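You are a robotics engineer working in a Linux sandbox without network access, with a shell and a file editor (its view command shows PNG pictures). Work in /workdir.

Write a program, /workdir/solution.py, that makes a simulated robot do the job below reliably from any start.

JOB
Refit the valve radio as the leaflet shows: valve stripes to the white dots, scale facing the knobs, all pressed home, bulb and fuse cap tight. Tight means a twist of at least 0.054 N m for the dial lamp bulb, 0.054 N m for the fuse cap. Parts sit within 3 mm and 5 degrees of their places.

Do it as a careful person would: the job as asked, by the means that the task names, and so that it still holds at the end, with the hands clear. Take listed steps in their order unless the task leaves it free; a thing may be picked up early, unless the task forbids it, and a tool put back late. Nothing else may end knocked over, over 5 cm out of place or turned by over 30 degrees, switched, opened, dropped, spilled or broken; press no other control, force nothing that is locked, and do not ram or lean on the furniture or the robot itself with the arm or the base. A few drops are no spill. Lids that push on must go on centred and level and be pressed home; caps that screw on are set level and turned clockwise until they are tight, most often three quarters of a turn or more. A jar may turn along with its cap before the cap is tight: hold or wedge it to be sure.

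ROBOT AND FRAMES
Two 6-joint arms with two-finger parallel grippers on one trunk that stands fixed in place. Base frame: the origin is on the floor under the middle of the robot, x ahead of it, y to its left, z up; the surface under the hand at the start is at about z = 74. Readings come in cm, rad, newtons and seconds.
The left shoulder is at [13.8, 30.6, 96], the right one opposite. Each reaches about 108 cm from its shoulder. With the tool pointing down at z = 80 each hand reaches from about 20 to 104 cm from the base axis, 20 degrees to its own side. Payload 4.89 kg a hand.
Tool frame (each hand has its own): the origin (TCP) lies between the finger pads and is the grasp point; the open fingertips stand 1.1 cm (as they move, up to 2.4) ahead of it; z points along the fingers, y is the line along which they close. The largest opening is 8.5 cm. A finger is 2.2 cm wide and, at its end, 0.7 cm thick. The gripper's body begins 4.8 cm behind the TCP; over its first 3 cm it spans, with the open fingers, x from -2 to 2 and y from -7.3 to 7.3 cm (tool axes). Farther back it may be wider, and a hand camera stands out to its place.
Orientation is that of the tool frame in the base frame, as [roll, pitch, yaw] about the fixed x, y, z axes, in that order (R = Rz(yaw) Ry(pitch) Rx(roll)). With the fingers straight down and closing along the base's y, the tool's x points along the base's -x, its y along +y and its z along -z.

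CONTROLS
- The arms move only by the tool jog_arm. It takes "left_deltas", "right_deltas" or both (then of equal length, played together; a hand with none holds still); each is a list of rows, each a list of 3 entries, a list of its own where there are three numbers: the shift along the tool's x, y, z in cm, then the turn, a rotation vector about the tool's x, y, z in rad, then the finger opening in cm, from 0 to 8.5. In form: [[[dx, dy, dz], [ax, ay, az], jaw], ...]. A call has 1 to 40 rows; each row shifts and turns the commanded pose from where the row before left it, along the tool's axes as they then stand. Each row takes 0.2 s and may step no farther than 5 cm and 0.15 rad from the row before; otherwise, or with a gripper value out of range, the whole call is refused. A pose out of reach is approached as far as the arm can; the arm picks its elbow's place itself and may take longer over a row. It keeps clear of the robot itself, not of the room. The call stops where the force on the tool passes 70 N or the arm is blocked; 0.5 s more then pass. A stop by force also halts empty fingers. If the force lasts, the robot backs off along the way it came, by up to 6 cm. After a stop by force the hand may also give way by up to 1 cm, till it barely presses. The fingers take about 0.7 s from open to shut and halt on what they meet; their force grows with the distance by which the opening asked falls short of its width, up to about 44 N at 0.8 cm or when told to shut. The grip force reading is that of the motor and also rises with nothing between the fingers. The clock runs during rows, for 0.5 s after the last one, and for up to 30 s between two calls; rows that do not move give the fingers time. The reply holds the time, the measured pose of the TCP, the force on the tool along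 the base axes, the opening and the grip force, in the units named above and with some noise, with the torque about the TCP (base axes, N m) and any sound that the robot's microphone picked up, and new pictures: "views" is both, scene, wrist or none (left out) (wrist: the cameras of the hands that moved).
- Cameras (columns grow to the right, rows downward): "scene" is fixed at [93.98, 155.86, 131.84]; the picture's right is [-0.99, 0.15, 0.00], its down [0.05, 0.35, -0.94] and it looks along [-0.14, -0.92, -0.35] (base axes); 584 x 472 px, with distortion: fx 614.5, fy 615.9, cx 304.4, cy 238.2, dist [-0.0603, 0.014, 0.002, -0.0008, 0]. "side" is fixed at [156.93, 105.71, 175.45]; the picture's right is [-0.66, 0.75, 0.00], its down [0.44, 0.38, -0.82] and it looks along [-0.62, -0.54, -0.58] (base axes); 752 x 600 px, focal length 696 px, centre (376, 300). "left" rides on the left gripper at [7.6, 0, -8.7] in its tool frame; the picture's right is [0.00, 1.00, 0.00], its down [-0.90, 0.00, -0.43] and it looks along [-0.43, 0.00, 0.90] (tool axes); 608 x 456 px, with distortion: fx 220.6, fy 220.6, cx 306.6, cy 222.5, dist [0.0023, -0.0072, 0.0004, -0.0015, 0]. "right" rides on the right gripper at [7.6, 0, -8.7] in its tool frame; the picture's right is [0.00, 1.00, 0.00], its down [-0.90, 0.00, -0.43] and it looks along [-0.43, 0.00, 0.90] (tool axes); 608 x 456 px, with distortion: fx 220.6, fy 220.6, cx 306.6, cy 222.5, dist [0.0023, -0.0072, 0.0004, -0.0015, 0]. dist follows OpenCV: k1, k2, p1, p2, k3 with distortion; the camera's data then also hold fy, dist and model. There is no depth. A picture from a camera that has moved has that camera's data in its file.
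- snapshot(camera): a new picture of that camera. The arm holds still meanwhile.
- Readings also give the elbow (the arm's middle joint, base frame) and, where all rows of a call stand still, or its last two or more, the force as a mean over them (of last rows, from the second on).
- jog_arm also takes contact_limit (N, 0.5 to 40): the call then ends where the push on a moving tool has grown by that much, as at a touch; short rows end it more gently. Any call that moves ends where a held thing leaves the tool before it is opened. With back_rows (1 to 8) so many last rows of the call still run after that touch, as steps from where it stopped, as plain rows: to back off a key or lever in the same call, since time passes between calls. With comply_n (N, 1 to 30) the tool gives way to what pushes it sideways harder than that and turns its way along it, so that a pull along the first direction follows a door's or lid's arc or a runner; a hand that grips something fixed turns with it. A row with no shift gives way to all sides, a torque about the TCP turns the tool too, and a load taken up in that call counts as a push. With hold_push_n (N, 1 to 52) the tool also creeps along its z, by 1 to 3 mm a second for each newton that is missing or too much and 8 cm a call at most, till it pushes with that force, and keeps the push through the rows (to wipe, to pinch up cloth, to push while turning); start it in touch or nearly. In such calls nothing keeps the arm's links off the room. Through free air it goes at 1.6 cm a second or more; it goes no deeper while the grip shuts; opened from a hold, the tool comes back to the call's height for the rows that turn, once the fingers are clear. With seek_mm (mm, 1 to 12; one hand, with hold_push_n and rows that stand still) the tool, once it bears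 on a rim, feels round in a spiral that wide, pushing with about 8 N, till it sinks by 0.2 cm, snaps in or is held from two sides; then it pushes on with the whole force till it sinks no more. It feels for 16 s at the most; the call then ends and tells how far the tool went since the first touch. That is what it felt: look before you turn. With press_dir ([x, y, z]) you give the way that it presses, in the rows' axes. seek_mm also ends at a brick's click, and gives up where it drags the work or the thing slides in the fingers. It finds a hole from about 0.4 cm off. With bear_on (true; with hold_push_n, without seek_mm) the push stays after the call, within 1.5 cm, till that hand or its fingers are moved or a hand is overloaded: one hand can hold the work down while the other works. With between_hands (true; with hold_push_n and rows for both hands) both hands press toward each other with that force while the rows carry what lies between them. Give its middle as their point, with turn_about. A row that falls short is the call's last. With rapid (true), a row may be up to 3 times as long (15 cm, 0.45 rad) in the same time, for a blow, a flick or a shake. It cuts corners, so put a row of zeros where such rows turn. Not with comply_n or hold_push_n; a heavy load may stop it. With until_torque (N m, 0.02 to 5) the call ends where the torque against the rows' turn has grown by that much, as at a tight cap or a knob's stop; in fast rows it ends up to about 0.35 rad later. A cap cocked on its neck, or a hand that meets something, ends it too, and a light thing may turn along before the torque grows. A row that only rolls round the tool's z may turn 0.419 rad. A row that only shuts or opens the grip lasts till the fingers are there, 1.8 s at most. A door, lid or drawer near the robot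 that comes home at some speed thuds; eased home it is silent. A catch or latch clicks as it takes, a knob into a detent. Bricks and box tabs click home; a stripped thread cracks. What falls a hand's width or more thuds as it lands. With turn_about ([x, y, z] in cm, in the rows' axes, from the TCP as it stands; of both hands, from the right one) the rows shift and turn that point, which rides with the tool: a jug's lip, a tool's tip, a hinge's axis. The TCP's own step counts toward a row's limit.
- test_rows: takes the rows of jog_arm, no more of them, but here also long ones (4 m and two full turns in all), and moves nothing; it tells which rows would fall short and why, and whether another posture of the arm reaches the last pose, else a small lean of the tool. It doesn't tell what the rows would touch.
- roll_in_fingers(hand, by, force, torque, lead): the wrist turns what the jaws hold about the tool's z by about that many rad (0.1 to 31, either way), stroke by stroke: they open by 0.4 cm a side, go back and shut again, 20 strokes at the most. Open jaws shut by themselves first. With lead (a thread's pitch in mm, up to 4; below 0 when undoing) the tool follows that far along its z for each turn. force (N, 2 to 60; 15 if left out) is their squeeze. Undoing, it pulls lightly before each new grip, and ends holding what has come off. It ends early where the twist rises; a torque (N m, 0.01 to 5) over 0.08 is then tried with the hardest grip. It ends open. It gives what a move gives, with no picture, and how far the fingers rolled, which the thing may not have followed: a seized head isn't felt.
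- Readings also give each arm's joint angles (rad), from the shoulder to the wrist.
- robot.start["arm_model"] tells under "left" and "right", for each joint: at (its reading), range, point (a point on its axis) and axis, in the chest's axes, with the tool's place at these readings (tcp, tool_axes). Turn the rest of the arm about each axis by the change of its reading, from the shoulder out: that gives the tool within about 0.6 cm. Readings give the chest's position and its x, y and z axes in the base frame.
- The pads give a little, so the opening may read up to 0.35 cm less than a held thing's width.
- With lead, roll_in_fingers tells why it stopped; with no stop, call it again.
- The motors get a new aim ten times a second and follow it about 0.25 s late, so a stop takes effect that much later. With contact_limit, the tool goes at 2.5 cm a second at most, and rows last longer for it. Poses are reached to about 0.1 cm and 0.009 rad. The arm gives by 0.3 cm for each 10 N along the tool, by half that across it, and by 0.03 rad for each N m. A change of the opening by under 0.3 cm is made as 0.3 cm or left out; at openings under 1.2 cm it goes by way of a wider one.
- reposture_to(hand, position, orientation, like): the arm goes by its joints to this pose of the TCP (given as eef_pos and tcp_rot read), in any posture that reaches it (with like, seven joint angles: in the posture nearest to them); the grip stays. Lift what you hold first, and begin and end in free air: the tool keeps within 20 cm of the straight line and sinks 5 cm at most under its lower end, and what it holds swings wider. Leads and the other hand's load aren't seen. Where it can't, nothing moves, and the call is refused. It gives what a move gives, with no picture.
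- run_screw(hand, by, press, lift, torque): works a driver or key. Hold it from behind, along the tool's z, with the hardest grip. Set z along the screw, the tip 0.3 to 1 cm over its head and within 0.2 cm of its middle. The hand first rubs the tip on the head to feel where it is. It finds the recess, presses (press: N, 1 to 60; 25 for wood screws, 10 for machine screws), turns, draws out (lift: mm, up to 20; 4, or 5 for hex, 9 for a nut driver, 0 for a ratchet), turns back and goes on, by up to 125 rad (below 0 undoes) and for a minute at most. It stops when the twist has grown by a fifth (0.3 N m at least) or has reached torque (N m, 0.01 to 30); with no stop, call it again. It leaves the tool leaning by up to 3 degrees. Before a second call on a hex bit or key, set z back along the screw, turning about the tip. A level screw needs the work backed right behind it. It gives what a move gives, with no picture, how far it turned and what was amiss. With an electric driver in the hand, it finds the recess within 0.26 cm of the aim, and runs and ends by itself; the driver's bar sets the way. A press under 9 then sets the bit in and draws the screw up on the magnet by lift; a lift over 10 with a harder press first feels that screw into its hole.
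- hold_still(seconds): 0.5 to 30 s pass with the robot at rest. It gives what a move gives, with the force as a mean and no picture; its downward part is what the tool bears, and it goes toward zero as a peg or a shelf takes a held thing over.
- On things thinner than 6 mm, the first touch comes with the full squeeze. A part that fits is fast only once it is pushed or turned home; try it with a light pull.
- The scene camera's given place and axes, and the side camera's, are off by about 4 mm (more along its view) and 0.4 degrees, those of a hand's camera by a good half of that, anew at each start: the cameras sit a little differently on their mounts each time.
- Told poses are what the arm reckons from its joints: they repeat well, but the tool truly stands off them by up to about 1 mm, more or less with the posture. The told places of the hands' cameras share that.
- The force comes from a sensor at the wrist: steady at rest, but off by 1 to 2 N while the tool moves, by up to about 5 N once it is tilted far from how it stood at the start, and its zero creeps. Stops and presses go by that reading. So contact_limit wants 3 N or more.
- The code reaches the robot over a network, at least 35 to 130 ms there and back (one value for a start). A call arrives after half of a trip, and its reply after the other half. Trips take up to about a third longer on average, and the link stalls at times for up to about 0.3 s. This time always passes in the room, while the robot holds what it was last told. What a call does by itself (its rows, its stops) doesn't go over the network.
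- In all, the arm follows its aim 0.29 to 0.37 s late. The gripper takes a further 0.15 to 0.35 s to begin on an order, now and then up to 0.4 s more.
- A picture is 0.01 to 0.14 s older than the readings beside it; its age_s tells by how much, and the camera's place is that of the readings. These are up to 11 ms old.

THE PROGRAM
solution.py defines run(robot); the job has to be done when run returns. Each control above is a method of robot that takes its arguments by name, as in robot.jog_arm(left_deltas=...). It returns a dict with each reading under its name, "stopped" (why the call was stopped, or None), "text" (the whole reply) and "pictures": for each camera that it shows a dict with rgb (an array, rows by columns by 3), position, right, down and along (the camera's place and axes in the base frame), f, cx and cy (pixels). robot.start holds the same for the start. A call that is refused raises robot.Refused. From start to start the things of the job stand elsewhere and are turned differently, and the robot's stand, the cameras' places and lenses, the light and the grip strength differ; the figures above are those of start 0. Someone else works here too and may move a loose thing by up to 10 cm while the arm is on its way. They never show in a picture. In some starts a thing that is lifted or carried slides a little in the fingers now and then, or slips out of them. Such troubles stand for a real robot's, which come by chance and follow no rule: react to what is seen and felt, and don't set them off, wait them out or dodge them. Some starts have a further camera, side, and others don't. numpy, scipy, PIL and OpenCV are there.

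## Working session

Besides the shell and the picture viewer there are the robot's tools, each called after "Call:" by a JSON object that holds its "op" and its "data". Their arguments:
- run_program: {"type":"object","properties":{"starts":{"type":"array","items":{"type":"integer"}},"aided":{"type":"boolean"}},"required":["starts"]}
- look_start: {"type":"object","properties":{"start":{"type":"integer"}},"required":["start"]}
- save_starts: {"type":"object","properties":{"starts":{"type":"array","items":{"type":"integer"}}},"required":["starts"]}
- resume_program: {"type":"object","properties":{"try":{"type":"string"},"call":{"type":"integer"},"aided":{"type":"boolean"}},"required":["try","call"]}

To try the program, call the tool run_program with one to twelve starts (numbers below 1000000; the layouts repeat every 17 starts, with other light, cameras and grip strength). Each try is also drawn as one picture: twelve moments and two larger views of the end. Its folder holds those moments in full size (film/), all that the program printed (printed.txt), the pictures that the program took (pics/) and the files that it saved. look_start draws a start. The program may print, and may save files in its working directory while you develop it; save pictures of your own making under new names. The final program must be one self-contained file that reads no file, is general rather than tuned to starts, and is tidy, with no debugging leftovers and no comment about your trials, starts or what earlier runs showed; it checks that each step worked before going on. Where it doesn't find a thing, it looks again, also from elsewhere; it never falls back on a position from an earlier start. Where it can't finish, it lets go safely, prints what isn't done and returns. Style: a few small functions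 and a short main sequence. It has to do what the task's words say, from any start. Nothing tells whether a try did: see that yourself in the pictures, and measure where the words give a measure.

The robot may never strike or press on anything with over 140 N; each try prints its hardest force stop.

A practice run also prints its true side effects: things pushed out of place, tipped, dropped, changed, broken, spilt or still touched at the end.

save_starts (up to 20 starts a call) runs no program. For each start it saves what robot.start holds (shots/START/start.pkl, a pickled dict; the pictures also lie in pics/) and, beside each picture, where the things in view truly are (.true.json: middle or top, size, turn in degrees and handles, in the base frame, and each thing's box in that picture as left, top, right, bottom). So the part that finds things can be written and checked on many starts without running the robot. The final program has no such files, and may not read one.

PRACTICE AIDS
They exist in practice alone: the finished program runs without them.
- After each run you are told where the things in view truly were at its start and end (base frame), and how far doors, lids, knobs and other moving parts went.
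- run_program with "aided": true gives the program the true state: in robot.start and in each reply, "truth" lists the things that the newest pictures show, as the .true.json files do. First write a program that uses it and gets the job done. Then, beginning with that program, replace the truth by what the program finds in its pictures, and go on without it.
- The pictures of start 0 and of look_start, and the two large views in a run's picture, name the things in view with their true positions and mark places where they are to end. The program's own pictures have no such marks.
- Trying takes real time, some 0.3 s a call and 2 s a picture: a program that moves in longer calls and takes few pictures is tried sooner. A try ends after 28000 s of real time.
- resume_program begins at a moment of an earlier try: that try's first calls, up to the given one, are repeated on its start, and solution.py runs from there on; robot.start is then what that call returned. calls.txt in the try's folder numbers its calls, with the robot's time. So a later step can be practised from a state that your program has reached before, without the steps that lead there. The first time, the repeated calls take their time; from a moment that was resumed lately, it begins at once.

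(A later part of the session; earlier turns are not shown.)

```bash
cd /workdir && ls && wc -l src/*.py && cat dbg.py && cat dbg_wraps.py && cat mk.sh
```

```text
ba0.pkl
ba0.py
calls.py
col.pkl
col.py
dbg.py
dbg_wraps.py
dev.py
ed.py
ex1.py
ex2.py
ex3.py
ex4.py
ex5.py
ex6.py
ex7.py
fake.py
fk.sh
geo.py
lab.py
labels.pkl
lib0.py
meas.py
mk.sh
mont.py
o1.py
o2.py
o3.py
o4.py
o5.py
o6.py
o7.py
o8.py
ortho.py
pics
replay.py
rp.py
runs
sch.py
shots
solution.py
src
start0
t1.py
t2.py
t3.py
t4.py
t5.py
t6.py
v
xlib.py
   78 src/10_geometry.py
   56 src/20_kinematics.py
   59 src/25_hand.py
  129 src/30_pictures.py
  144 src/35_models.py
  131 src/40_fitting.py
  136 src/45_finding.py
  113 src/50_solids.py
  124 src/55_planning.py
  156 src/60_bench.py
  175 src/65_looking.py
  292 src/70_handling.py
   77 src/80_main.py
 1670 total
# ---- development logging (not part of the final program)
import pickle,time,os,traceback,copy,io
np.set_printoptions(precision=2,suppress=True,linewidth=220)
def _off(r): return type(r).__name__=='Replay'
class _Rec:
    def __init__(s,robot,n=0):
        s.r,s.n,s.t,s.truth=robot,n,robot.start['time'],{}
        s.start,s.Refused=robot.start,robot.Refused
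        s.f=open('log.pkl','wb') if not _off(robot) else None
        s.put('start',{},robot.start)
    def put(s,name,kw,d):
        s.t=d.get('time',s.t)
        if d.get('truth') and name in('snapshot','start'):
            s.truth.update({k:t for k,t in s.truth.items()});names=[t['name'] for t in d['truth']]
            for i,t in enumerate(d['truth']): s.truth[t['name']+str(names[:i].count(t['name']))]=t
        s.last=d
        if s.f:
            e=dict(d);e['pictures']={k:dict(p,rgb=cv2.imencode('.png',np.ascontiguousarray(p['rgb']))[1].tobytes()) for k,p in (d.get('pictures') or {}).items()}
            pickle.dump((s.n,name,kw,e),s.f);s.f.flush()
    def __getattr__(s,name):
        def call(**kw):
            d=getattr(s.r,name)(**kw);s.n+=1;s.put(name,kw,d)
            x=[l for l in d.get('text','').split('\n') if l.startswith('heard')]
            if x: _log('   ',*x)
            return d
        return call
_R=None;_depth=[0];_LOG=None
def _log(*a):
    global _LOG
    line='%4d %4.0fs c%3.0f '%(_R.n,_R.t,time.process_time())+'  '*_depth[0]+' '.join(map(str,a))
    if _off(_R.r): print(line)
    else:
        _LOG=_LOG or open('log.txt','w');_LOG.write(line+'\n');_LOG.flush()
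def _p(T):
    if T is None: return 'None'
    return '(%.2f %.2f %.2f %s)'%(*T[:3,3],('up yaw%.0f tilt%.1f'%(np.degrees(yaw_of(T)),np.degrees(np.arccos(min(1,T[2,2]))))) if T[2,2]>.9 else 'ax%.0f el%.0f'%(np.degrees(np.arctan2(T[1,2],T[0,2])),np.degrees(np.arcsin(T[2,2]))))
def _g(m):
    if m is None: return 'None'
    return 'tilt%.0f z%.1f x%.1f w%.2f sl%.1f c%.1f goal%s'%(np.degrees(np.arccos(np.clip(-m.hold[2,2],-1,1))),m.hold[2,3],np.hypot(*m.hold[:2,3]),m.width,m.slack,m.cost,_p(m.goal))
def _wrap(name,before=None,after=None):
    f=globals().get(name) if '.' not in name else getattr(globals()[name.split('.')[0]],name.split('.')[1])
    if f is None: return
    def g(*a,**k):
        if before: _log(name,before(*a,**k))
        _depth[0]+=bool(before)
        try: r=f(*a,**k)
        except Trouble as e:
            if not getattr(e,'seen',0): _log('!!',name,e);e.seen=1
            raise
        finally: _depth[0]-=bool(before)
        if after: _log(name+' ->',after(r,*a,**k))
        return r
    if '.' in name: setattr(globals()[name.split('.')[0]],name.split('.')[1],g)
    else: globals()[name]=g
def _err(part):
    "nearest truth item of that name"
    if part.T is None: return ''
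    key={'plug':'plug','fuse':'mains','bulb':'#','fuse cap':'#'}.get(part.name,part.name)
    c=[t for n,t in _R.truth.items() if key in n and 'centre' in t]
    if not c: return ''
    t=min(c,key=lambda t:np.linalg.norm(part.middle-t['centre']))
    return 'err%s tyaw%s ttilt%s'%(part.middle-t['centre'],t.get('yaw'),t.get('tilt'))
def _dump(bench,tag):
    if _off(_R.r): return
    r=bench.hand.robot;bench.hand.robot=None;rep=bench.hand.reply;bench.hand.reply=None
    d=dict(n=_R.n,hand=dict(bench.hand.__dict__),parts=[dict(p.__dict__) for p in bench.parts],rest={k:v for k,v in bench.__dict__.items() if k not in('hand','parts','load','grasp')})
    pickle.dump(d,open(f'state_{tag}.pkl','wb'));bench.hand.robot,bench.hand.reply=r,rep
def _restore(robot,f):
    d=pickle.load(open(f,'rb'));hand=Hand.__new__(Hand);hand.__dict__.update(d['hand']);hand.robot=robot
    if not _off(robot.r): hand.read(robot.start)
    bench=Bench(hand);bench.__dict__.update(d['rest'])
    for p,q in zip(bench.parts,d['parts']):
        for k in q:
            if k not in('place','home','depth','free','touch','pressed'): setattr(p,k,q[k])
    robot.n=d['n'];return bench
exec(open('/workdir/dbg_wraps.py').read())
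_run=run
def run(robot):
    global _R
    _R=_Rec(robot)
    try:
        if 'state' in OPT or 'only' in OPT or 'upto' in OPT:
            if 'state' in OPT: bench=_restore(_R,OPT['state'].replace('/workdir/','') if _off(robot) else OPT['state'])
            else:
                bench=overview([Hand(_R,'left'),Hand(_R,'right')]);calibrate(bench);survey(bench)
            for i,part in enumerate(bench.parts):
                if not part.fitted and i in OPT.get('only',range(OPT.get('upto',19))): fit(bench,part)
            _dump(bench,'end')
        else: _run(_R)
    except Exception: 
        print(traceback.format_exc()[-300:]);_log(traceback.format_exc())
    print('calls',_R.n,'time',_R.t,'cpu',round(time.process_time()))
_wrap('overview',lambda h:'',lambda b,h:(b.hand.name,{k:_p(v) for k,v in b.frames.items()}))
_wrap('calibrate',None,lambda r,b:(b.hand.mount[:3,3],rotvec(b.hand.mount)*57.3,_p(b.frames['deck']),[(t['centre'],t['yaw']) for n,t in _R.truth.items() if 'chassis' in n]))
_wrap('survey',lambda b,*a:'',lambda r,b,*a:({k:_p(v) for k,v in b.frames.items()},len(b.bystanders)))
_wrap('Bench.find_part',None,lambda r,b,p,*a:f'{p.name} {_p(p.T)} r{getattr(p,"rating",0):.2f} {_err(p)}')
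_wrap('search',lambda b,p,l:(p.name,l))
_wrap('inspect',lambda b,p:p.name,lambda r,b,p:f'{_p(p.T)} roll_known {p.roll_known} {_err(p)}')
_wrap('next_move',None,lambda r,b,p,o,*a:f'{len(o)} options; {_g(r[0])} seat={r[1]}')
_wrap('pick',lambda b,p,g,v:_g(g),lambda r,b,*a:f'open {b.hand.opening}')
def _ml(b): _ml.h=b.grasp.hold.copy();_ml.d=b.frames['deck'].copy();return ''
_wrap('measure_load',_ml,lambda r,b:f'hold change {(_ml.h@inverse(b.grasp.hold))[:3,3]} {rotvec(_ml.h@inverse(b.grasp.hold))*57.3} deck {(inverse(_ml.d)@b.frames["deck"])[:3,3]} {_err(replace(b.load,T=b.hand.tool@inverse(b.grasp.hold)))}')
_wrap('set_in',lambda b,g,*a:(_p(g),a))
_wrap('ease_down',None,lambda r,h,*a:f'height {r[0]:.2f} lever {r[1][:2]} F{h.force} at {h.tool[:3,3]}')
_wrap('drag_plan',None,lambda r,*a:r and r[1:])
_wrap('drag',lambda *a:'')
_wrap('screw_tight',lambda *a:'',lambda *a:'ok')
_wrap('recover',lambda *a:'')
def _fit(b,p): _dump(b,'%02d'%b.parts.index(p));return '#%d %s'%(b.parts.index(p),p.name)
_wrap('fit',_fit)
_wrap('Bench.find_fixtures',None,lambda r,b,*a:{k:np.round(v,2).tolist() for k,v in b.scores.items()})
_wrap('travel')
_wrap('press_home',lambda *a:'')
#!/bin/bash
# ./mk.sh [options as python dict]  -> debug build;  ./mk.sh final -> clean build
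if [ "$1" == "final" ]; then cat src/[0-8]*.py > solution.py; else
(cat src/[0-8]*.py; echo; echo; echo "OPT=dict($1)"; cat dbg.py) > solution.py; fi
python -c "import ast;ast.parse(open('solution.py').read())"
```

```bash
cd /workdir && cat src/10*.py src/20*.py src/25*.py src/30*.py
```

```text
"""Refits the valve radio in the order of its leaflet. Lengths are in cm, poses are 4 x 4 matrices."""
import functools
import itertools
from dataclasses import dataclass, replace

import cv2
import numpy as np
from scipy.optimize import least_squares, minimize
from scipy.spatial.transform import Rotation

X, Y, Z = np.eye(3)
TABLE_Z, TRAY_Z, RACK_Z, DECK_Z = 74.0, 76.2, 76.4, 78.6


class Trouble(Exception):
    """A step did not work out; the text tells how."""


# ---------------------------------------------------------------- poses

def unit(v):
    return np.asarray(v, float) / np.linalg.norm(v, axis=-1, keepdims=True)


def pose(position=(0, 0, 0), rotation=np.eye(3)):
    T = np.eye(4)
    T[:3, :3], T[:3, 3] = rotation, position
    return T


def shift(x=0.0, y=0.0, z=0.0):
    return pose((x, y, z))


def turn(vector):
    return pose(rotation=Rotation.from_rotvec(vector).as_matrix())


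def flat(x, y, z, yaw):
    return shift(x, y, z) @ turn(Z * yaw)


def aimed(position, z_axis, x_hint):
    """The pose with this z axis whose x axis is nearest to the hint."""
    z = unit(z_axis)
    y = unit(np.cross(z, x_hint))
    return pose(position, np.c_[np.cross(y, z), y, z])


def inverse(T):
    return np.linalg.inv(T)


def apply(T, points):
    return np.asarray(points, float) @ T[:3, :3].T + T[:3, 3]


def rotvec(T):
    return Rotation.from_matrix(T[:3, :3]).as_rotvec()


def gap(A, B):
    """Distance and angle between two poses."""
    return np.linalg.norm(A[:3, 3] - B[:3, 3]), np.linalg.norm(rotvec(inverse(A) @ B))


def compass(count):
    return np.arange(count) * 2 * np.pi / count


def heading(angle):
    return np.array([np.cos(angle), np.sin(angle), 0.0])


def yaw_of(T):
    return np.arctan2(T[1, 0], T[0, 0])


# ---------------------------------------------------------------- arm kinematics

UPPER_ARM, FOREARM, SIDE_STEP, WRIST, HAND = 42.5, 39.2, 13.4, 10.0, 24.2
ROLL_LIMIT = 3.0


def shoulder(side):
    """side is +1 for the left arm and -1 for the right one."""
    return np.array([6.0, 42.0 * side, 96.0])


def dot(a, b):
    return (a * b).sum(-1)


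def arm_plane(azimuth):
    zero = np.zeros_like(azimuth)
    return np.stack([np.cos(azimuth), np.sin(azimuth), zero], -1), np.stack([-np.sin(azimuth), np.cos(azimuth), zero], -1)


def forward(side, joints):
    """Tool poses for rows of six joint angles, and the points elbow, forearm end, first and second wrist."""
    pan, lift, bend, pitch, swing, roll = np.asarray(joints).T[:, :, None]
    out, across = arm_plane(-side * pan[:, 0])
    elbow = shoulder(side) + UPPER_ARM * (np.sin(lift) * out + np.cos(lift) * Z)
    end = elbow + FOREARM * (np.sin(lift + bend) * out + np.cos(lift + bend) * Z)
    lean = pitch - lift - bend
    link = np.cos(lean) * out + np.sin(lean) * Z
    z = (np.sin(lean) * out - np.cos(lean) * Z) * np.sin(swing) - side * across * np.cos(swing)
    x = -link * np.cos(roll) + side * np.cross(z, link) * np.sin(roll)
    first = end - side * SIDE_STEP * across
    second = first + WRIST * link
    tools = np.tile(np.eye(4), (len(z), 1, 1))
    tools[:, :3] = np.stack([x, np.cross(z, x), z, second + HAND * z], -1)
    return tools, (elbow, end, first, second)


def backward(side, tools):
    """Joint angles (elbow up) for a stack of tool poses, and whether each pose is within reach."""
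    x, z = tools[:, :3, 0], tools[:, :3, 2]
    wrist = tools[:, :3, 3] - HAND * z - shoulder(side)
    radius = np.maximum(np.hypot(wrist[:, 0], wrist[:, 1]), SIDE_STEP)
    azimuth = np.arctan2(wrist[:, 1], wrist[:, 0]) + side * np.arcsin(SIDE_STEP / radius)
    out, across = arm_plane(azimuth)
    swing = np.arccos(np.clip(-side * dot(z, across), -1, 1))
    lean = np.arctan2(dot(z, out), -z[:, 2])
    link = np.cos(lean)[:, None] * out + np.sin(lean)[:, None] * Z
    u, v = dot(wrist - WRIST * link, out), (wrist - WRIST * link)[:, 2]
    cosine = (u * u + v * v - UPPER_ARM ** 2 - FOREARM ** 2) / (2 * UPPER_ARM * FOREARM)
    bend = np.arccos(np.clip(cosine, -1, 1))
    lift = np.arctan2(u, v) - np.arctan2(FOREARM * np.sin(bend), UPPER_ARM + FOREARM * np.cos(bend))
    roll = np.arctan2(side * dot(np.cross(link, x), z), -dot(link, x))
    joints = np.stack([-side * azimuth, lift, bend, lean + lift + bend, swing, roll], -1)
    return joints, (bend > 0.1) & (bend < 2.7) & (abs(roll) < ROLL_LIMIT) & (np.sin(swing) > 0.25) & (radius > 25)


# ---------------------------------------------------------------- moving one hand

def between(A, B, step=4.5, angle=0.14):
    """Poses on the straight way from A (left out) to B."""
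    distance, turned = gap(A, B)
    count = int(max(1, np.ceil(distance / step), np.ceil(turned / angle)))
    rotation = rotvec(inverse(A) @ B)
    return [pose(A[:3, 3] + (B - A)[:3, 3] * k, (A @ turn(rotation * k))[:3, :3]) for k in np.arange(1, count + 1) / count]


class Hand:
    def __init__(self, robot, name):
        self.robot, self.name, self.side = robot, name, 1 if name == "left" else -1
        self.mount, self.grey = np.eye(4), np.float32([106, 101, 91])
        self.snaps = 0
        self.read(robot.start)
        self.jaw = min(self.opening, 8.5)

    def read(self, reply):
        self.reply, self.stopped = reply, reply.get("stopped")
        self.snaps += "snap" in "".join(line for line in reply["text"].splitlines() if line.startswith("heard"))
        reading = lambda key: np.array(reply[f"{self.name}_{key}"], float)
        self.tool = pose(reading("eef_pos"), Rotation.from_euler("xyz", reading("tcp_rot")).as_matrix())
        self.opening, self.squeeze = float(reading("opening")), float(reading("grasp_force"))
        self.force, self.torque = reading("wrist_force"), reading("torque")

    def play(self, poses, **options):
        """Runs the tool through the poses; tells whether it got through without a stop."""
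        steps = [inverse(A) @ B for A, B in zip([self.tool] + poses, poses)]
        rows = [[step[:3, 3].tolist(), rotvec(step).tolist(), float(self.jaw)] for step in steps]
        for first in range(0, len(rows), 40):
            self.read(self.robot.jog_arm(**{f"{self.name}_deltas": rows[first:first + 40]}, **options))
            if self.stopped:
                return False
        return True

    def line(self, goal, step=4.5, rest=0, **options):
        return self.play(between(self.tool, goal, step) + [goal] * rest, **options)

    def settle(self, goal):
        """Takes out what is left of the way to the goal."""
        for _ in range(3):
            distance, angle = gap(self.tool, goal)
            if distance < 0.04 and angle < 0.003:
                break
            self.line(pose(0.75 * goal[:3, 3] + 0.25 * self.tool[:3, 3], goal[:3, :3]), rest=1)

    def grip(self, jaw):
        self.jaw = float(np.clip(jaw, 0, 8.5))
        self.play([self.tool])

    def rest(self, seconds=0.5):
        self.read(self.robot.hold_still(seconds=seconds))

    def look(self):
        picture = self.robot.snapshot(camera=self.name)["pictures"][self.name]
        return View(picture, self, self.tool, self.opening)


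# ---------------------------------------------------------------- pictures

CAMERA = pose((7.6, 0, -8.7), [[0, -0.902, -0.431], [1, 0, 0], [0, -0.431, 0.902]])


def fingertip(opening):
    """How far the fingertips stand ahead of the TCP."""
    return np.sqrt(5.75 ** 2 - (opening / 2 - 0.57) ** 2) - 3.3


def corners(x, y, z):
    return np.array(list(itertools.product(x, y, z)), float)


def gripper_pieces(opening):
    """The gripper as convex pieces in the tool frame, slightly too large."""
    y, tip = opening / 2, fingertip(opening)
    pad = np.r_[corners((-1.2, 1.2), (y - 0.1, y + 0.95), (tip - 3.9, tip + 0.1)), corners((-1.0, 1.0), (y + 1.6,), (tip - 0.8, tip - 3.9))]
    link = np.r_[corners((-1.5, 1.5), (y, y + 1.5), (tip - 3.3,)), corners((-1.5, 1.5), (y + 3.4,), (tip - 4.6,)),
                 corners((-2.1, 2.1), (y - 0.2,), (tip - 4.0,)), corners((-2.1, 2.1), (0.5, 7.2), (-7.5, -9.0))]
    palm = corners((-3.3, 3.3), (-3.5, 3.5), (-6.0, -9.0))
    return [pad, link, pad * [1, -1, 1], link * [1, -1, 1], palm]


class View:
    """A picture freed of distortion. The hand that took it lends its mount correction and white balance."""

    def __init__(self, picture, hand, tool, opening):
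        self.hand, self.tool, self.opening = hand, tool, opening
        self.told = pose(picture["position"], np.c_[picture["right"], picture["down"], picture["along"]])
        self.focal = np.array([picture["f"], picture.get("fy", picture["f"])])
        self.centre = np.array([picture["cx"], picture["cy"]])
        K = np.array([[self.focal[0], 0, self.centre[0]], [0, self.focal[1], self.centre[1]], [0, 0, 1]])
        raw = np.asarray(picture["rgb"], np.float32)
        maps = cv2.initUndistortRectifyMap(K, np.asarray(picture.get("dist", np.zeros(5)), float), None, K,
                                           raw.shape[1::-1], cv2.CV_32FC1)
        self.rgb = cv2.remap(raw, *maps, cv2.INTER_CUBIC, borderMode=cv2.BORDER_REPLICATE)
        self.rgb = cv2.GaussianBlur(self.rgb, (0, 0), 0.55).clip(0, 255)
        self.hidden = np.ones(raw.shape[:2], np.uint8)
        self.hidden[4:-4, 4:-4] = 0
        for piece in gripper_pieces(opening):
            fill(self.hidden, self.project(apply(tool, piece)), 1)

    @property
    def camera(self):
        return self.told @ self.hand.mount

    def project(self, points):
        camera = self.camera
        local = (points - camera[:3, 3]) @ camera[:3, :3]
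        return local[..., :2] / np.maximum(local[..., 2:], 0.3) * self.focal + self.centre

    def on_level(self, pixels, z):
        """Where the rays of these pixels meet the level z."""
        camera = self.camera
        rays = np.c_[(np.asarray(pixels) - self.centre) / self.focal, np.ones(len(pixels))] @ camera[:3, :3].T
        return camera[:3, 3] + rays * ((z - camera[2, 3]) / np.minimum(rays[:, 2:], -1e-3))

    def shows(self, pixels):
        return sample(self.hidden, pixels, outside=1) == 0

    def tones(self, pixels):
        """Log brightness, redness and yellowness at these pixels, all zero for the bench's grey."""
        logs = np.log((sample(self.rgb, pixels) / self.hand.grey + 0.12) / 1.12)
        return logs @ np.float32([[1 / 3, 1, 0.5], [1 / 3, -1, 0.5], [1 / 3, 0, -1]])


def fill(image, pixels, value):
    hull = cv2.convexHull(np.round(np.clip(pixels, -5000, 5000) * 16).astype(np.int32))
    cv2.fillConvexPoly(image, hull, value, shift=4)


def sample(image, pixels, outside=0):
    """The picture's values at any array of pixel positions."""
    rows = np.asarray(pixels, np.float32).reshape(-1, 2)
    padded = np.pad(rows, ((0, 256 - len(rows) % 256), (0, 0))).reshape(-1, 256, 2)
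    values = cv2.remap(image, padded, None, cv2.INTER_LINEAR, borderValue=(outside,) * 4)
    return values.reshape(-1, *image.shape[2:])[:len(rows)].reshape(pixels.shape[:-1] + image.shape[2:])


def plane_points(frame, xs, ys):
    return frame[:3, 3] + xs[None, :, None] * frame[:3, 0] + ys[:, None, None] * frame[:3, 1]


def bench_grey(views, points):
    """The median of the nearly colourless among the colours at these points of the table."""
    pixels = np.concatenate([sample(view.rgb, view.project(points))[view.shows(view.project(points))] for view in views]) + 1
    grey = np.median(pixels, 0)
    for width in (0.25, 0.12, 0.06):
        ratio = np.log(pixels / grey)
        grey = np.median(pixels[(np.ptp(ratio, axis=1) < width) & (abs(ratio[:, 1]) < 0.5)], 0)
    return grey


# Each material's tones run from its shaded to its lit end; the last number is the spread of its hue.
COLOURS = {
    "table": ((-0.5, 0.0, -0.005), (0.2, 0.0, -0.005), 0.022),
    "paper": ((0.15, 0.012, 0.035), (0.6, 0.012, 0.035), 0.018),
    "wood": ((-0.5, 0.2, 0.4), (0.4, 0.19, 0.38), 0.04),
    "black": ((-1.6, 0.02, 0.01), (-0.6, 0.01, -0.02), 0.04),
    "dusk": ((-1.7, 0.16, 0.3), (-1.0, 0.15, 0.25), 0.05),
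    "grey": ((-0.3, -0.025, -0.07), (0.3, -0.035, -0.085), 0.02),
    "silver": ((0.55, -0.025, -0.07), (1.0, -0.05, -0.13), 0.035),
    "brass": ((0.0, 0.02, 0.08), (0.5, 0.07, 0.22), 0.03),
    "brown": ((-1.0, 0.37, 0.39), (-0.15, 0.13, 0.08), 0.04),
    "red": ((-0.8, 1.05, 0.64), (0.0, 0.6, 0.3), 0.09),
    "gold": ((-0.7, 0.2, 0.7), (0.3, 0.22, 1.0), 0.1),
    "blue": ((-0.6, -0.43, -0.76), (0.25, -0.17, -0.4), 0.07),
    "green": ((-0.7, -0.53, 0.09), (0.3, -0.2, 0.0), 0.06),
}


def colour_odds(tones):
    """For each tone, the odds of the materials in COLOURS (last axis)."""
    likeness = []
    for shaded, lit, spread in COLOURS.values():
        scale = np.float32([0.15, spread, spread])
        span, offset = np.float32(np.subtract(lit, shaded)) / scale, (tones - np.float32(shaded)) / scale
        miss = offset - np.clip(offset @ span / (span @ span), 0, 1)[..., None] * span
        likeness.append((1 + np.einsum("...i,...i", miss, miss) / 6) ** -4)
    likeness = np.stack(likeness, -1)
    return likeness / (likeness.sum(-1, keepdims=True) + 0.01)


def odds_of(odds, materials):
    """The odds of any of the materials that the text names."""
    return sum(odds[..., list(COLOURS).index(name)].astype(np.float32) for name in materials.split())
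```

```bash
cd /workdir && cat src/35*.py src/40*.py
```

```text
# ---------------------------------------------------------------- shapes

def lathe(profile, x=0.0, y=0.0, sides=32):
    """The corners of a round convex piece, from its (z, radius) profile."""
    return np.array([(x + r * np.cos(a), y + r * np.sin(a), z) for z, r in profile for a in compass(sides)])


def faces(x, y, z):
    """A block as six pieces, so that its inner edges count too."""
    spans = [x, y, z]
    return [corners(*spans[:axis], (end,), *spans[axis + 1:]) for axis in range(3) for end in spans[axis]]


def patch(x, y, width, depth):
    return corners((x - width / 2, x + width / 2), (y - depth / 2, y + depth / 2), (0,))


def disc(x, y, radius):
    return lathe([(0, radius)], x, y)


def area(x, y, width, depth, step=0.25):
    """Points that fill a rectangle."""
    spread = lambda middle, size: middle + np.linspace(-size / 2, size / 2, int(size / step) + 2)
    return corners(spread(x, width), spread(y, depth), (0,))


def border(x, y, width, depth):
    points = area(x, y, width, depth)
    return points[np.maximum(abs(points[:, 0] - x) / width, abs(points[:, 1] - y) / depth) > 0.499]


def spots(places, radius):
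    return np.concatenate([lathe([(0, radius), (0, radius / 2)], x, y, 12) for x, y in places])


def rings(places, radius):
    return np.concatenate([disc(x, y, radius) for x, y in places])


# ---------------------------------------------------------------- the parts

PIN = 1.3


@dataclass(eq=False)
class Kind:
    """A part's shape. Its frame has the origin at the foot and z up its axis; a valve's stripe faces -y."""
    pieces: list
    half: tuple  # half widths along x and y
    bands: tuple  # the sides: (materials, from z, to z)
    top: tuple  # the end: (materials, radius of a ring that has them)
    grip: tuple  # the stretch of the axis that the pads may hold
    symmetry: int = 0  # how many rolls are alike; 0 for any
    pins: tuple = ()
    square: bool = False
    widths: tuple = None  # where the pads hold it, along x and y

    def __post_init__(self):
        self.height = max(piece[:, 2].max() for piece in self.pieces)
        self.widths = self.widths or tuple(2 * half for half in self.half)


def pinned(body, pins, **rest):
    return Kind(body + [lathe([(0, 0.07), (0.15, 0.12), (PIN, 0.12)], x, y, 8) for x, y in pins], pins=pins, **rest)


def valve(base, glass, radius, height):
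    body = [lathe([(PIN, 1.42), (3.3, 1.42)]),
            lathe([(3.3, radius - 0.1), (3.55, radius), (height - 1.15, radius), (height - 0.4, 0.73 * radius), (height, 0.27)])]
    return pinned(body, ((0, 0.95), (0, -0.65), (0.8, 0), (-0.8, 0)), half=(radius, radius), symmetry=1,
                  bands=((base, PIN, 3.3), (glass, 3.3, height - 0.5)), top=((glass, 0.6),), grip=(3.6, height - 1.15))


BLACK, METAL = "black dusk", "table grey silver paper brass"
KINDS = {
    "mixer": valve(BLACK, "red", 1.32, 7.28),
    "detector": valve(BLACK, "gold", 1.32, 7.28),
    "amplifier": valve(BLACK, "grey", 1.32, 7.28),
    "output": valve("brown", BLACK, 1.47, 8.45),
    "rectifier": valve("brown", METAL, 1.49, 9.08),
    "capacitor": pinned([lathe([(PIN, 1.53), (6.95, 1.53), (7.05, 1.43)])], ((0.6, 0), (-0.6, 0)), half=(1.53, 1.53),
                        bands=(("blue", PIN, 7.05),), top=((METAL, 0.7),), grip=(2.0, 6.9), symmetry=2),
    "coil can": pinned(faces((-1.48, 1.48), (-1.48, 1.48), (PIN, 6.75)), tuple(itertools.product((0.7, -0.7), repeat=2)),
                       half=(1.48, 1.48), bands=(("silver grey", PIN, 6.75),), top=(("silver grey", 1.0),), grip=(2.0, 6.7),
                       symmetry=4, square=True),
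    "plug": pinned(faces((-1.37, 1.37), (-1.0, 1.0), (PIN, 3.4)), ((0.45, 0), (-0.45, 0)), half=(1.37, 1.0),
                   bands=(("green", PIN, 3.4),), top=(("green", 0.6),), grip=(1.5, 3.3), symmetry=2, square=True),
    "bulb": Kind([lathe([(0, 0.25), (0.1, 0.36), (0.95, 0.36)]), lathe([(0.95, 0.57), (2.4, 0.65), (2.87, 0.25)])],
                 half=(0.62, 0.62), bands=(("gold", 0.95, 2.7),), top=(("gold", 0.3),), grip=(1.2, 2.5)),
    "aerial": pinned([lathe([(PIN, 0.75), (4.24, 0.75)]), lathe([(4.24, 0.44), (9.6, 0.44)]), lathe([(9.6, 0.52), (10.0, 0.52)])],
                     ((0, 0),), half=(0.75, 0.75), bands=((BLACK + " brown", PIN, 4.24),), top=(), grip=(4.6, 9.4),
                     widths=(1.0, 1.0)),
    "screening can": Kind([lathe([(0, 2.0), (6.34, 2.0), (6.68, 1.71)]), lathe([(6.69, 0.88)])], half=(2.0, 2.0),
                          bands=(), top=((METAL, 1.3), (BLACK, 0.5)), grip=(2.0, 6.3)),
    "knob": Kind([lathe([(0, 1.52), (1.56, 1.52), (1.78, 1.32)]), lathe([(1.79, 0.9)])], half=(1.52, 1.52),
                 bands=(), top=(("brass", 1.12), ("gold wood", 0.5)), grip=(0.2, 1.56)),
    "fuse cap": Kind([lathe([(0, 1.11), (2.35, 1.11)]), lathe([(2.36, 1.04)])], half=(1.11, 1.11),
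                     bands=((BLACK, 0, 2.35),), top=(("black table grey", 0.6),), grip=(0.5, 2.35)),
    "fuse": Kind([lathe([(0, 0.29), (3.2, 0.29)]), lathe([(3.21, 0.28)])], half=(0.29, 0.29),
                 bands=(), top=((METAL, 0.1),), grip=(0.5, 3.2)),
    "scale": Kind(faces((-9.9, 9.9), (-0.2, 0.2), (0, 10.0)), half=(9.9, 0.2), bands=(), top=(), grip=(5.0, 10.0),
                  symmetry=1, square=True),
}

# The deck's frame: x along the valve row toward the mixer, y from the knobs to the scale, z = 0 on the deck.
VALVE_X = {"rectifier": -13.0, "output": -6.5, "detector": 0.0, "amplifier": 6.5, "mixer": 13.0}
VALVE_Y = -1.3
PLATES = [(-4.8, 5.2), (2.5, 5.2), (9.0, 5.2)]
FUSE_HOLDER, LAMP_HOLDER, SHAFTS = (-14.0, -8.0), (15.0, 5.2), [(0.0, -8.2), (6.5, -8.2), (13.0, -8.2)]
DECK_MARKS = ([disc(x, VALVE_Y, 1.54) for x in (-13.0, -6.5, 0.0)] + [patch(x, y, 3.4, 3.4) for x, y in PLATES]
              + [patch(-7.5, -8.0, 3.2, 2.4), patch(-15.0, 9.5, 2.2, 2.2)]
              + [patch(x, -4.6, 4.4, 1.0) for x in VALVE_X.values()] + [disc(x, -3.55, 0.22) for x in VALVE_X.values()])
BROWN_PLACES = PLATES + [(x, VALVE_Y) for x in (-13.0, -6.5, 0.0)] + [(-7.5, -8.0)]
DECK_LOOK = [("brown", DECK_Z, spots(BROWN_PLACES, 1.1), 1.0), ("brown", DECK_Z, rings(BROWN_PLACES, 2.9), -1.0),
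             ("red", DECK_Z, area(13, -4.6, 3.6, 0.4), 0.3), ("gold", DECK_Z, area(0, -4.6, 3.6, 0.4), 0.3)]

# The rack is the wooden tray with the holes, the tray the one with the scale. Their frames lie in the middle of their tops.
RACK_HOLES = [(x, y) for x in (6.3, 0.0, -6.3) for y in (-3.5, 4.0, 11.5) if (x, y) != (-6.3, 11.5)]
RACK_FLAT = (-3.0, -8.5, 0.0)
AERIAL_HOLE, PLUG_HOLE, BULB_HOLE = (-6.3, 11.5), (2.0, -11.0), (-6.0, -5.0)
KNOB_PLACES = [(-6.0, 5.5), (-0.5, 5.5), (-3.5, 0.25)]
CAN_PLACES, FUSE_PLACE, CAP_PLACE, SCALE_PLACE = [(-6.0, 11.5), (0.0, 11.5)], (-1.0, -5.0), (-3.5, -11.0), (5.2, 0.0)
RACK_MARKS = [disc(x, y, 1.08) for x, y in RACK_HOLES] + [disc(*PLUG_HOLE, 0.72), patch(0, 0, 18, 30) + [0, 0, -0.01]]
TRAY_MARKS = [disc(*BULB_HOLE, 0.5), patch(0, 0, 18, 30)]


def wood_look(z, width, depth):
    return [("wood", z, area(0, 0, width - 1, depth - 1, 0.5), 0.3), ("wood", z, border(0, 0, width - 1.5, depth - 1.5), 0.4),
            ("wood", z, border(0, 0, width + 1.5, depth + 1.5), -0.7)]


RACK_LOOK = wood_look(RACK_Z, 18, 30) + [("wood", RACK_Z, spots(RACK_HOLES, 0.7), -0.7), ("wood", RACK_Z, rings(RACK_HOLES, 2.4), 0.7)]
TRAY_LOOK = wood_look(TRAY_Z, 18, 30) + [("wood", 78.0, spots(KNOB_PLACES + [CAP_PLACE], 0.9), -0.7),
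                                          ("wood", TRAY_Z, area(-3.5, -5, 8, 4), 0.7)]
SPARE_LOOK, SPARE_MARKS = wood_look(TRAY_Z, 15, 28), [patch(0, 0, 15, 28)]

LEAFLET_SHEET = turn(X * np.radians(57))
LEAFLET_MARKS = [apply(LEAFLET_SHEET, patch(0, 15, 42, 30))]
LEAFLET_LOOK = ([("paper", TABLE_Z, area(0, 1.5, 40, 1), 1.0), ("paper", TABLE_Z, area(0, -2, 40, 1), -1.0)]
                + [("paper", TABLE_Z + z, area(side * x, 0.65 * z, 0.5, 1), weight)
                   for z in (0, 8, 16) for side in (1, -1) for x, weight in ((20, 0.15), (23, -0.15))])


# ---------------------------------------------------------------- fitting models to pictures

def in_sight(view, points, solids):
    """Which of the points no solid hides from the camera."""
    runs = np.array([0.7, 1.5, 2.5, 4.0, 6.0, 9.0])[:, None]
    return (distances(solids, points + runs[..., None] * unit(view.camera[:3, 3] - points), 1.0) > 0.04 * runs).all(0)


def outline(view, pieces, T, spacing=2.5):
    """Model points on the outlines that the view shows, with their outward normals in the picture."""
    cover, eye, found = view.hidden.copy(), apply(inverse(T), view.camera[:3, 3]), []
    for vertices in sorted(pieces, key=lambda piece: np.linalg.norm(piece.mean(0) - eye)):
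        pixels = view.project(apply(T, vertices))
        ring = cv2.convexHull(pixels.astype(np.float32), returnPoints=False)[:, 0]
        ring = np.r_[ring, ring[0]]
        sides = np.diff(pixels[ring], axis=0) + 1e-9
        run = np.r_[0, np.cumsum(np.linalg.norm(sides, axis=1))]
        if 6 < run[-1] < 4000:
            at = np.arange(spacing / 2, run[-1], spacing)
            points = np.stack([np.interp(at, run, vertices[ring, axis]) for axis in range(3)], -1)
            normals = unit(sides[np.searchsorted(run, at) - 1][:, ::-1] * [1, -1])
            spots = view.project(apply(T, points))
            free = (sample(cover, spots + 1.5 * normals, 1) == 0) & (sample(cover, spots - 1.5 * normals, 1) == 0)
            found.append((points[free], normals[free]))
        if np.ptp(vertices[:, 2]) > 0 or np.ptp(vertices[:, 0]) < 10:
            fill(cover, pixels, 1)
    return [np.concatenate(column) for column in zip(*found)] if found else (np.zeros((0, 3)), np.zeros((0, 2)))


def nearest_edges(view, pixels, normals, reach):
    """The edge next to each pixel along its normal, and a weight for its contrast."""
    steps = np.arange(-reach - 1.5, reach + 1.6, 0.5)
    line = pixels[:, None] + steps[None, :, None] * normals[:, None]
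    along = (normals[:, ::-1] * [1, -1])[:, None]
    profile = np.sqrt(sum(sample(view.rgb, line + k * along) for k in (-1, 0, 1)) / 3 / view.hand.grey + 0.05)
    slope = np.linalg.norm(profile[:, 3:] - profile[:, :-3], axis=2)
    middle = (steps[3:] + steps[:-3]) / 2
    before, here, after = slope[:, :-2], slope[:, 1:-1], slope[:, 2:]
    merit = np.sqrt(here) * ((here > before) & (here >= after)) * np.exp(-(middle[1:-1] / reach) ** 2)
    pick = np.arange(len(pixels)), merit.argmax(1)
    nudge = 0.25 * (before - after)[pick] / np.minimum((before - 2 * here + after)[pick], -1e-6)
    weight = np.clip((here[pick] - 0.03) / 0.08, 0, 1) * (merit[pick] > 0)
    return pixels + (middle[1:-1][pick[1]] + nudge.clip(-0.5, 0.5))[:, None] * normals, weight


def fit_edges(views, pieces, place, slack, reaches=(6, 4, 2.5, 2), solids=()):
    """Finds the numbers n for which the model at place(n, view) lies on the pictures' edges.

    slack tells how far each number may be from zero. Also gives the share of the outline that met an edge."""
    numbers, share = np.zeros(len(slack)), 0.0
    for reach in reaches:
        marks = []
        for view in views:
            T = place(numbers, view)
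            points, normals = outline(view, pieces, T)
            seen = in_sight(view, apply(T, points), solids) if len(solids) else slice(None)
            points, normals = points[seen], normals[seen]
            if len(points) > 8:
                marks.append((view, points, normals, *nearest_edges(view, view.project(apply(T, points)), normals, reach)))
        if not marks:
            return numbers, 0.0
        weights = np.concatenate([mark[4] for mark in marks])

        def misses(n):
            return np.concatenate([dot(view.project(apply(place(n, view), points)) - edges, normals)
                                   for view, points, normals, edges, _ in marks])

        for _ in range(4):
            miss = misses(numbers)
            slopes = np.stack([misses(numbers + 1e-4 * e) - miss for e in np.eye(len(slack))], 1) / 1e-4
            weighted = slopes.T * weights / (1 + (miss / (0.3 * reach)) ** 2)
            prior = 1 / np.asarray(slack, float) ** 2
            numbers = numbers - np.linalg.solve(weighted @ slopes + np.diag(prior), weighted @ miss + prior * numbers)
        share = np.mean((abs(misses(numbers)) < 1.0) & (weights > 0.2))
    return numbers, share


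def nudged(T, n):
    """T moved on its level by n = (x, y, yaw)."""
    return shift(*T[:3, 3]) @ flat(n[0], n[1], 0, n[2]) @ pose(rotation=T[:3, :3])


def fit_flat(views, pieces, T, reaches=(6, 4, 2.5, 2), solids=(), slack=(1.0, 1.0, 0.3)):
    """Refines the pose of a thing that rests on a level surface."""
    n, share = fit_edges(views, pieces, lambda n, view: nudged(T, n), slack, reaches, solids)
    return nudged(T, n), share


class Chart:
    """The odds of the materials on level planes round a place, merged from several views."""

    def __init__(self, views, middle, reach, cell=0.25):
        self.views, self.cell, self.levels = views, cell, {}
        self.xs, self.ys = (middle[axis] + np.arange(-reach, reach, cell) for axis in range(2))

    def odds(self, z, colour):
        z = round(z, 1)
        if z not in self.levels:
            points = plane_points(shift(z=z), self.xs, self.ys).astype(np.float32)
            total, weights = np.zeros(points.shape[:2] + (len(COLOURS),), np.float32), np.full(points.shape[:2], 1e-3, np.float32)
            for view in self.views:
                rays, pixels = view.camera[:3, 3] - points, view.project(points)
                weight = (rays[..., 2] ** 2 / dot(rays, rays)) ** 4 * (30 / rays[..., 2]) ** 2
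                seen = view.shows(pixels) & (weight > 0.003)
                if seen.any():
                    total[seen] += colour_odds(view.tones(pixels[seen])) * weight[seen, None]
                    weights[seen] += weight[seen]
            self.levels[z] = (total / weights[..., None]).astype(np.float16)
        return odds_of(self.levels[z], colour)

    def match(self, look, yaws, count=1, apart=3.0, allowed=True):
        """The best (score, x, y, yaw) for a look: a list of (colour, level, points, weight)."""
        radius = int(max(np.linalg.norm(term[2], axis=1).max() for term in look) / self.cell) + 2
        maps = {term[:2]: self.odds(term[1], term[0]) for term in look}
        scores = []
        for yaw in yaws:
            kernels = {key: np.zeros((2 * radius + 1,) * 2, np.float32) for key in maps}
            for colour, z, points, weight in look:
                column, row = np.round(apply(turn(Z * yaw), points)[:, :2] / self.cell + radius).astype(int).T
                np.add.at(kernels[colour, z], (row, column), weight / len(points))
            scores.append(sum(cv2.filter2D(maps[key], -1, kernels[key], borderType=cv2.BORDER_CONSTANT) for key in maps))
        best, best_yaw = np.max(scores, 0), np.asarray(yaws)[np.argmax(scores, 0)]
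        best[~np.broadcast_to(allowed, best.shape)] = -1
        found = []
        for _ in range(count):
            row, column = np.unravel_index(best.argmax(), best.shape)
            found.append((best[row, column], self.xs[column], self.ys[row], best_yaw[row, column]))
            best[np.hypot(*np.meshgrid(self.xs - self.xs[column], self.ys - self.ys[row])) < apart] = -1
        return found
```

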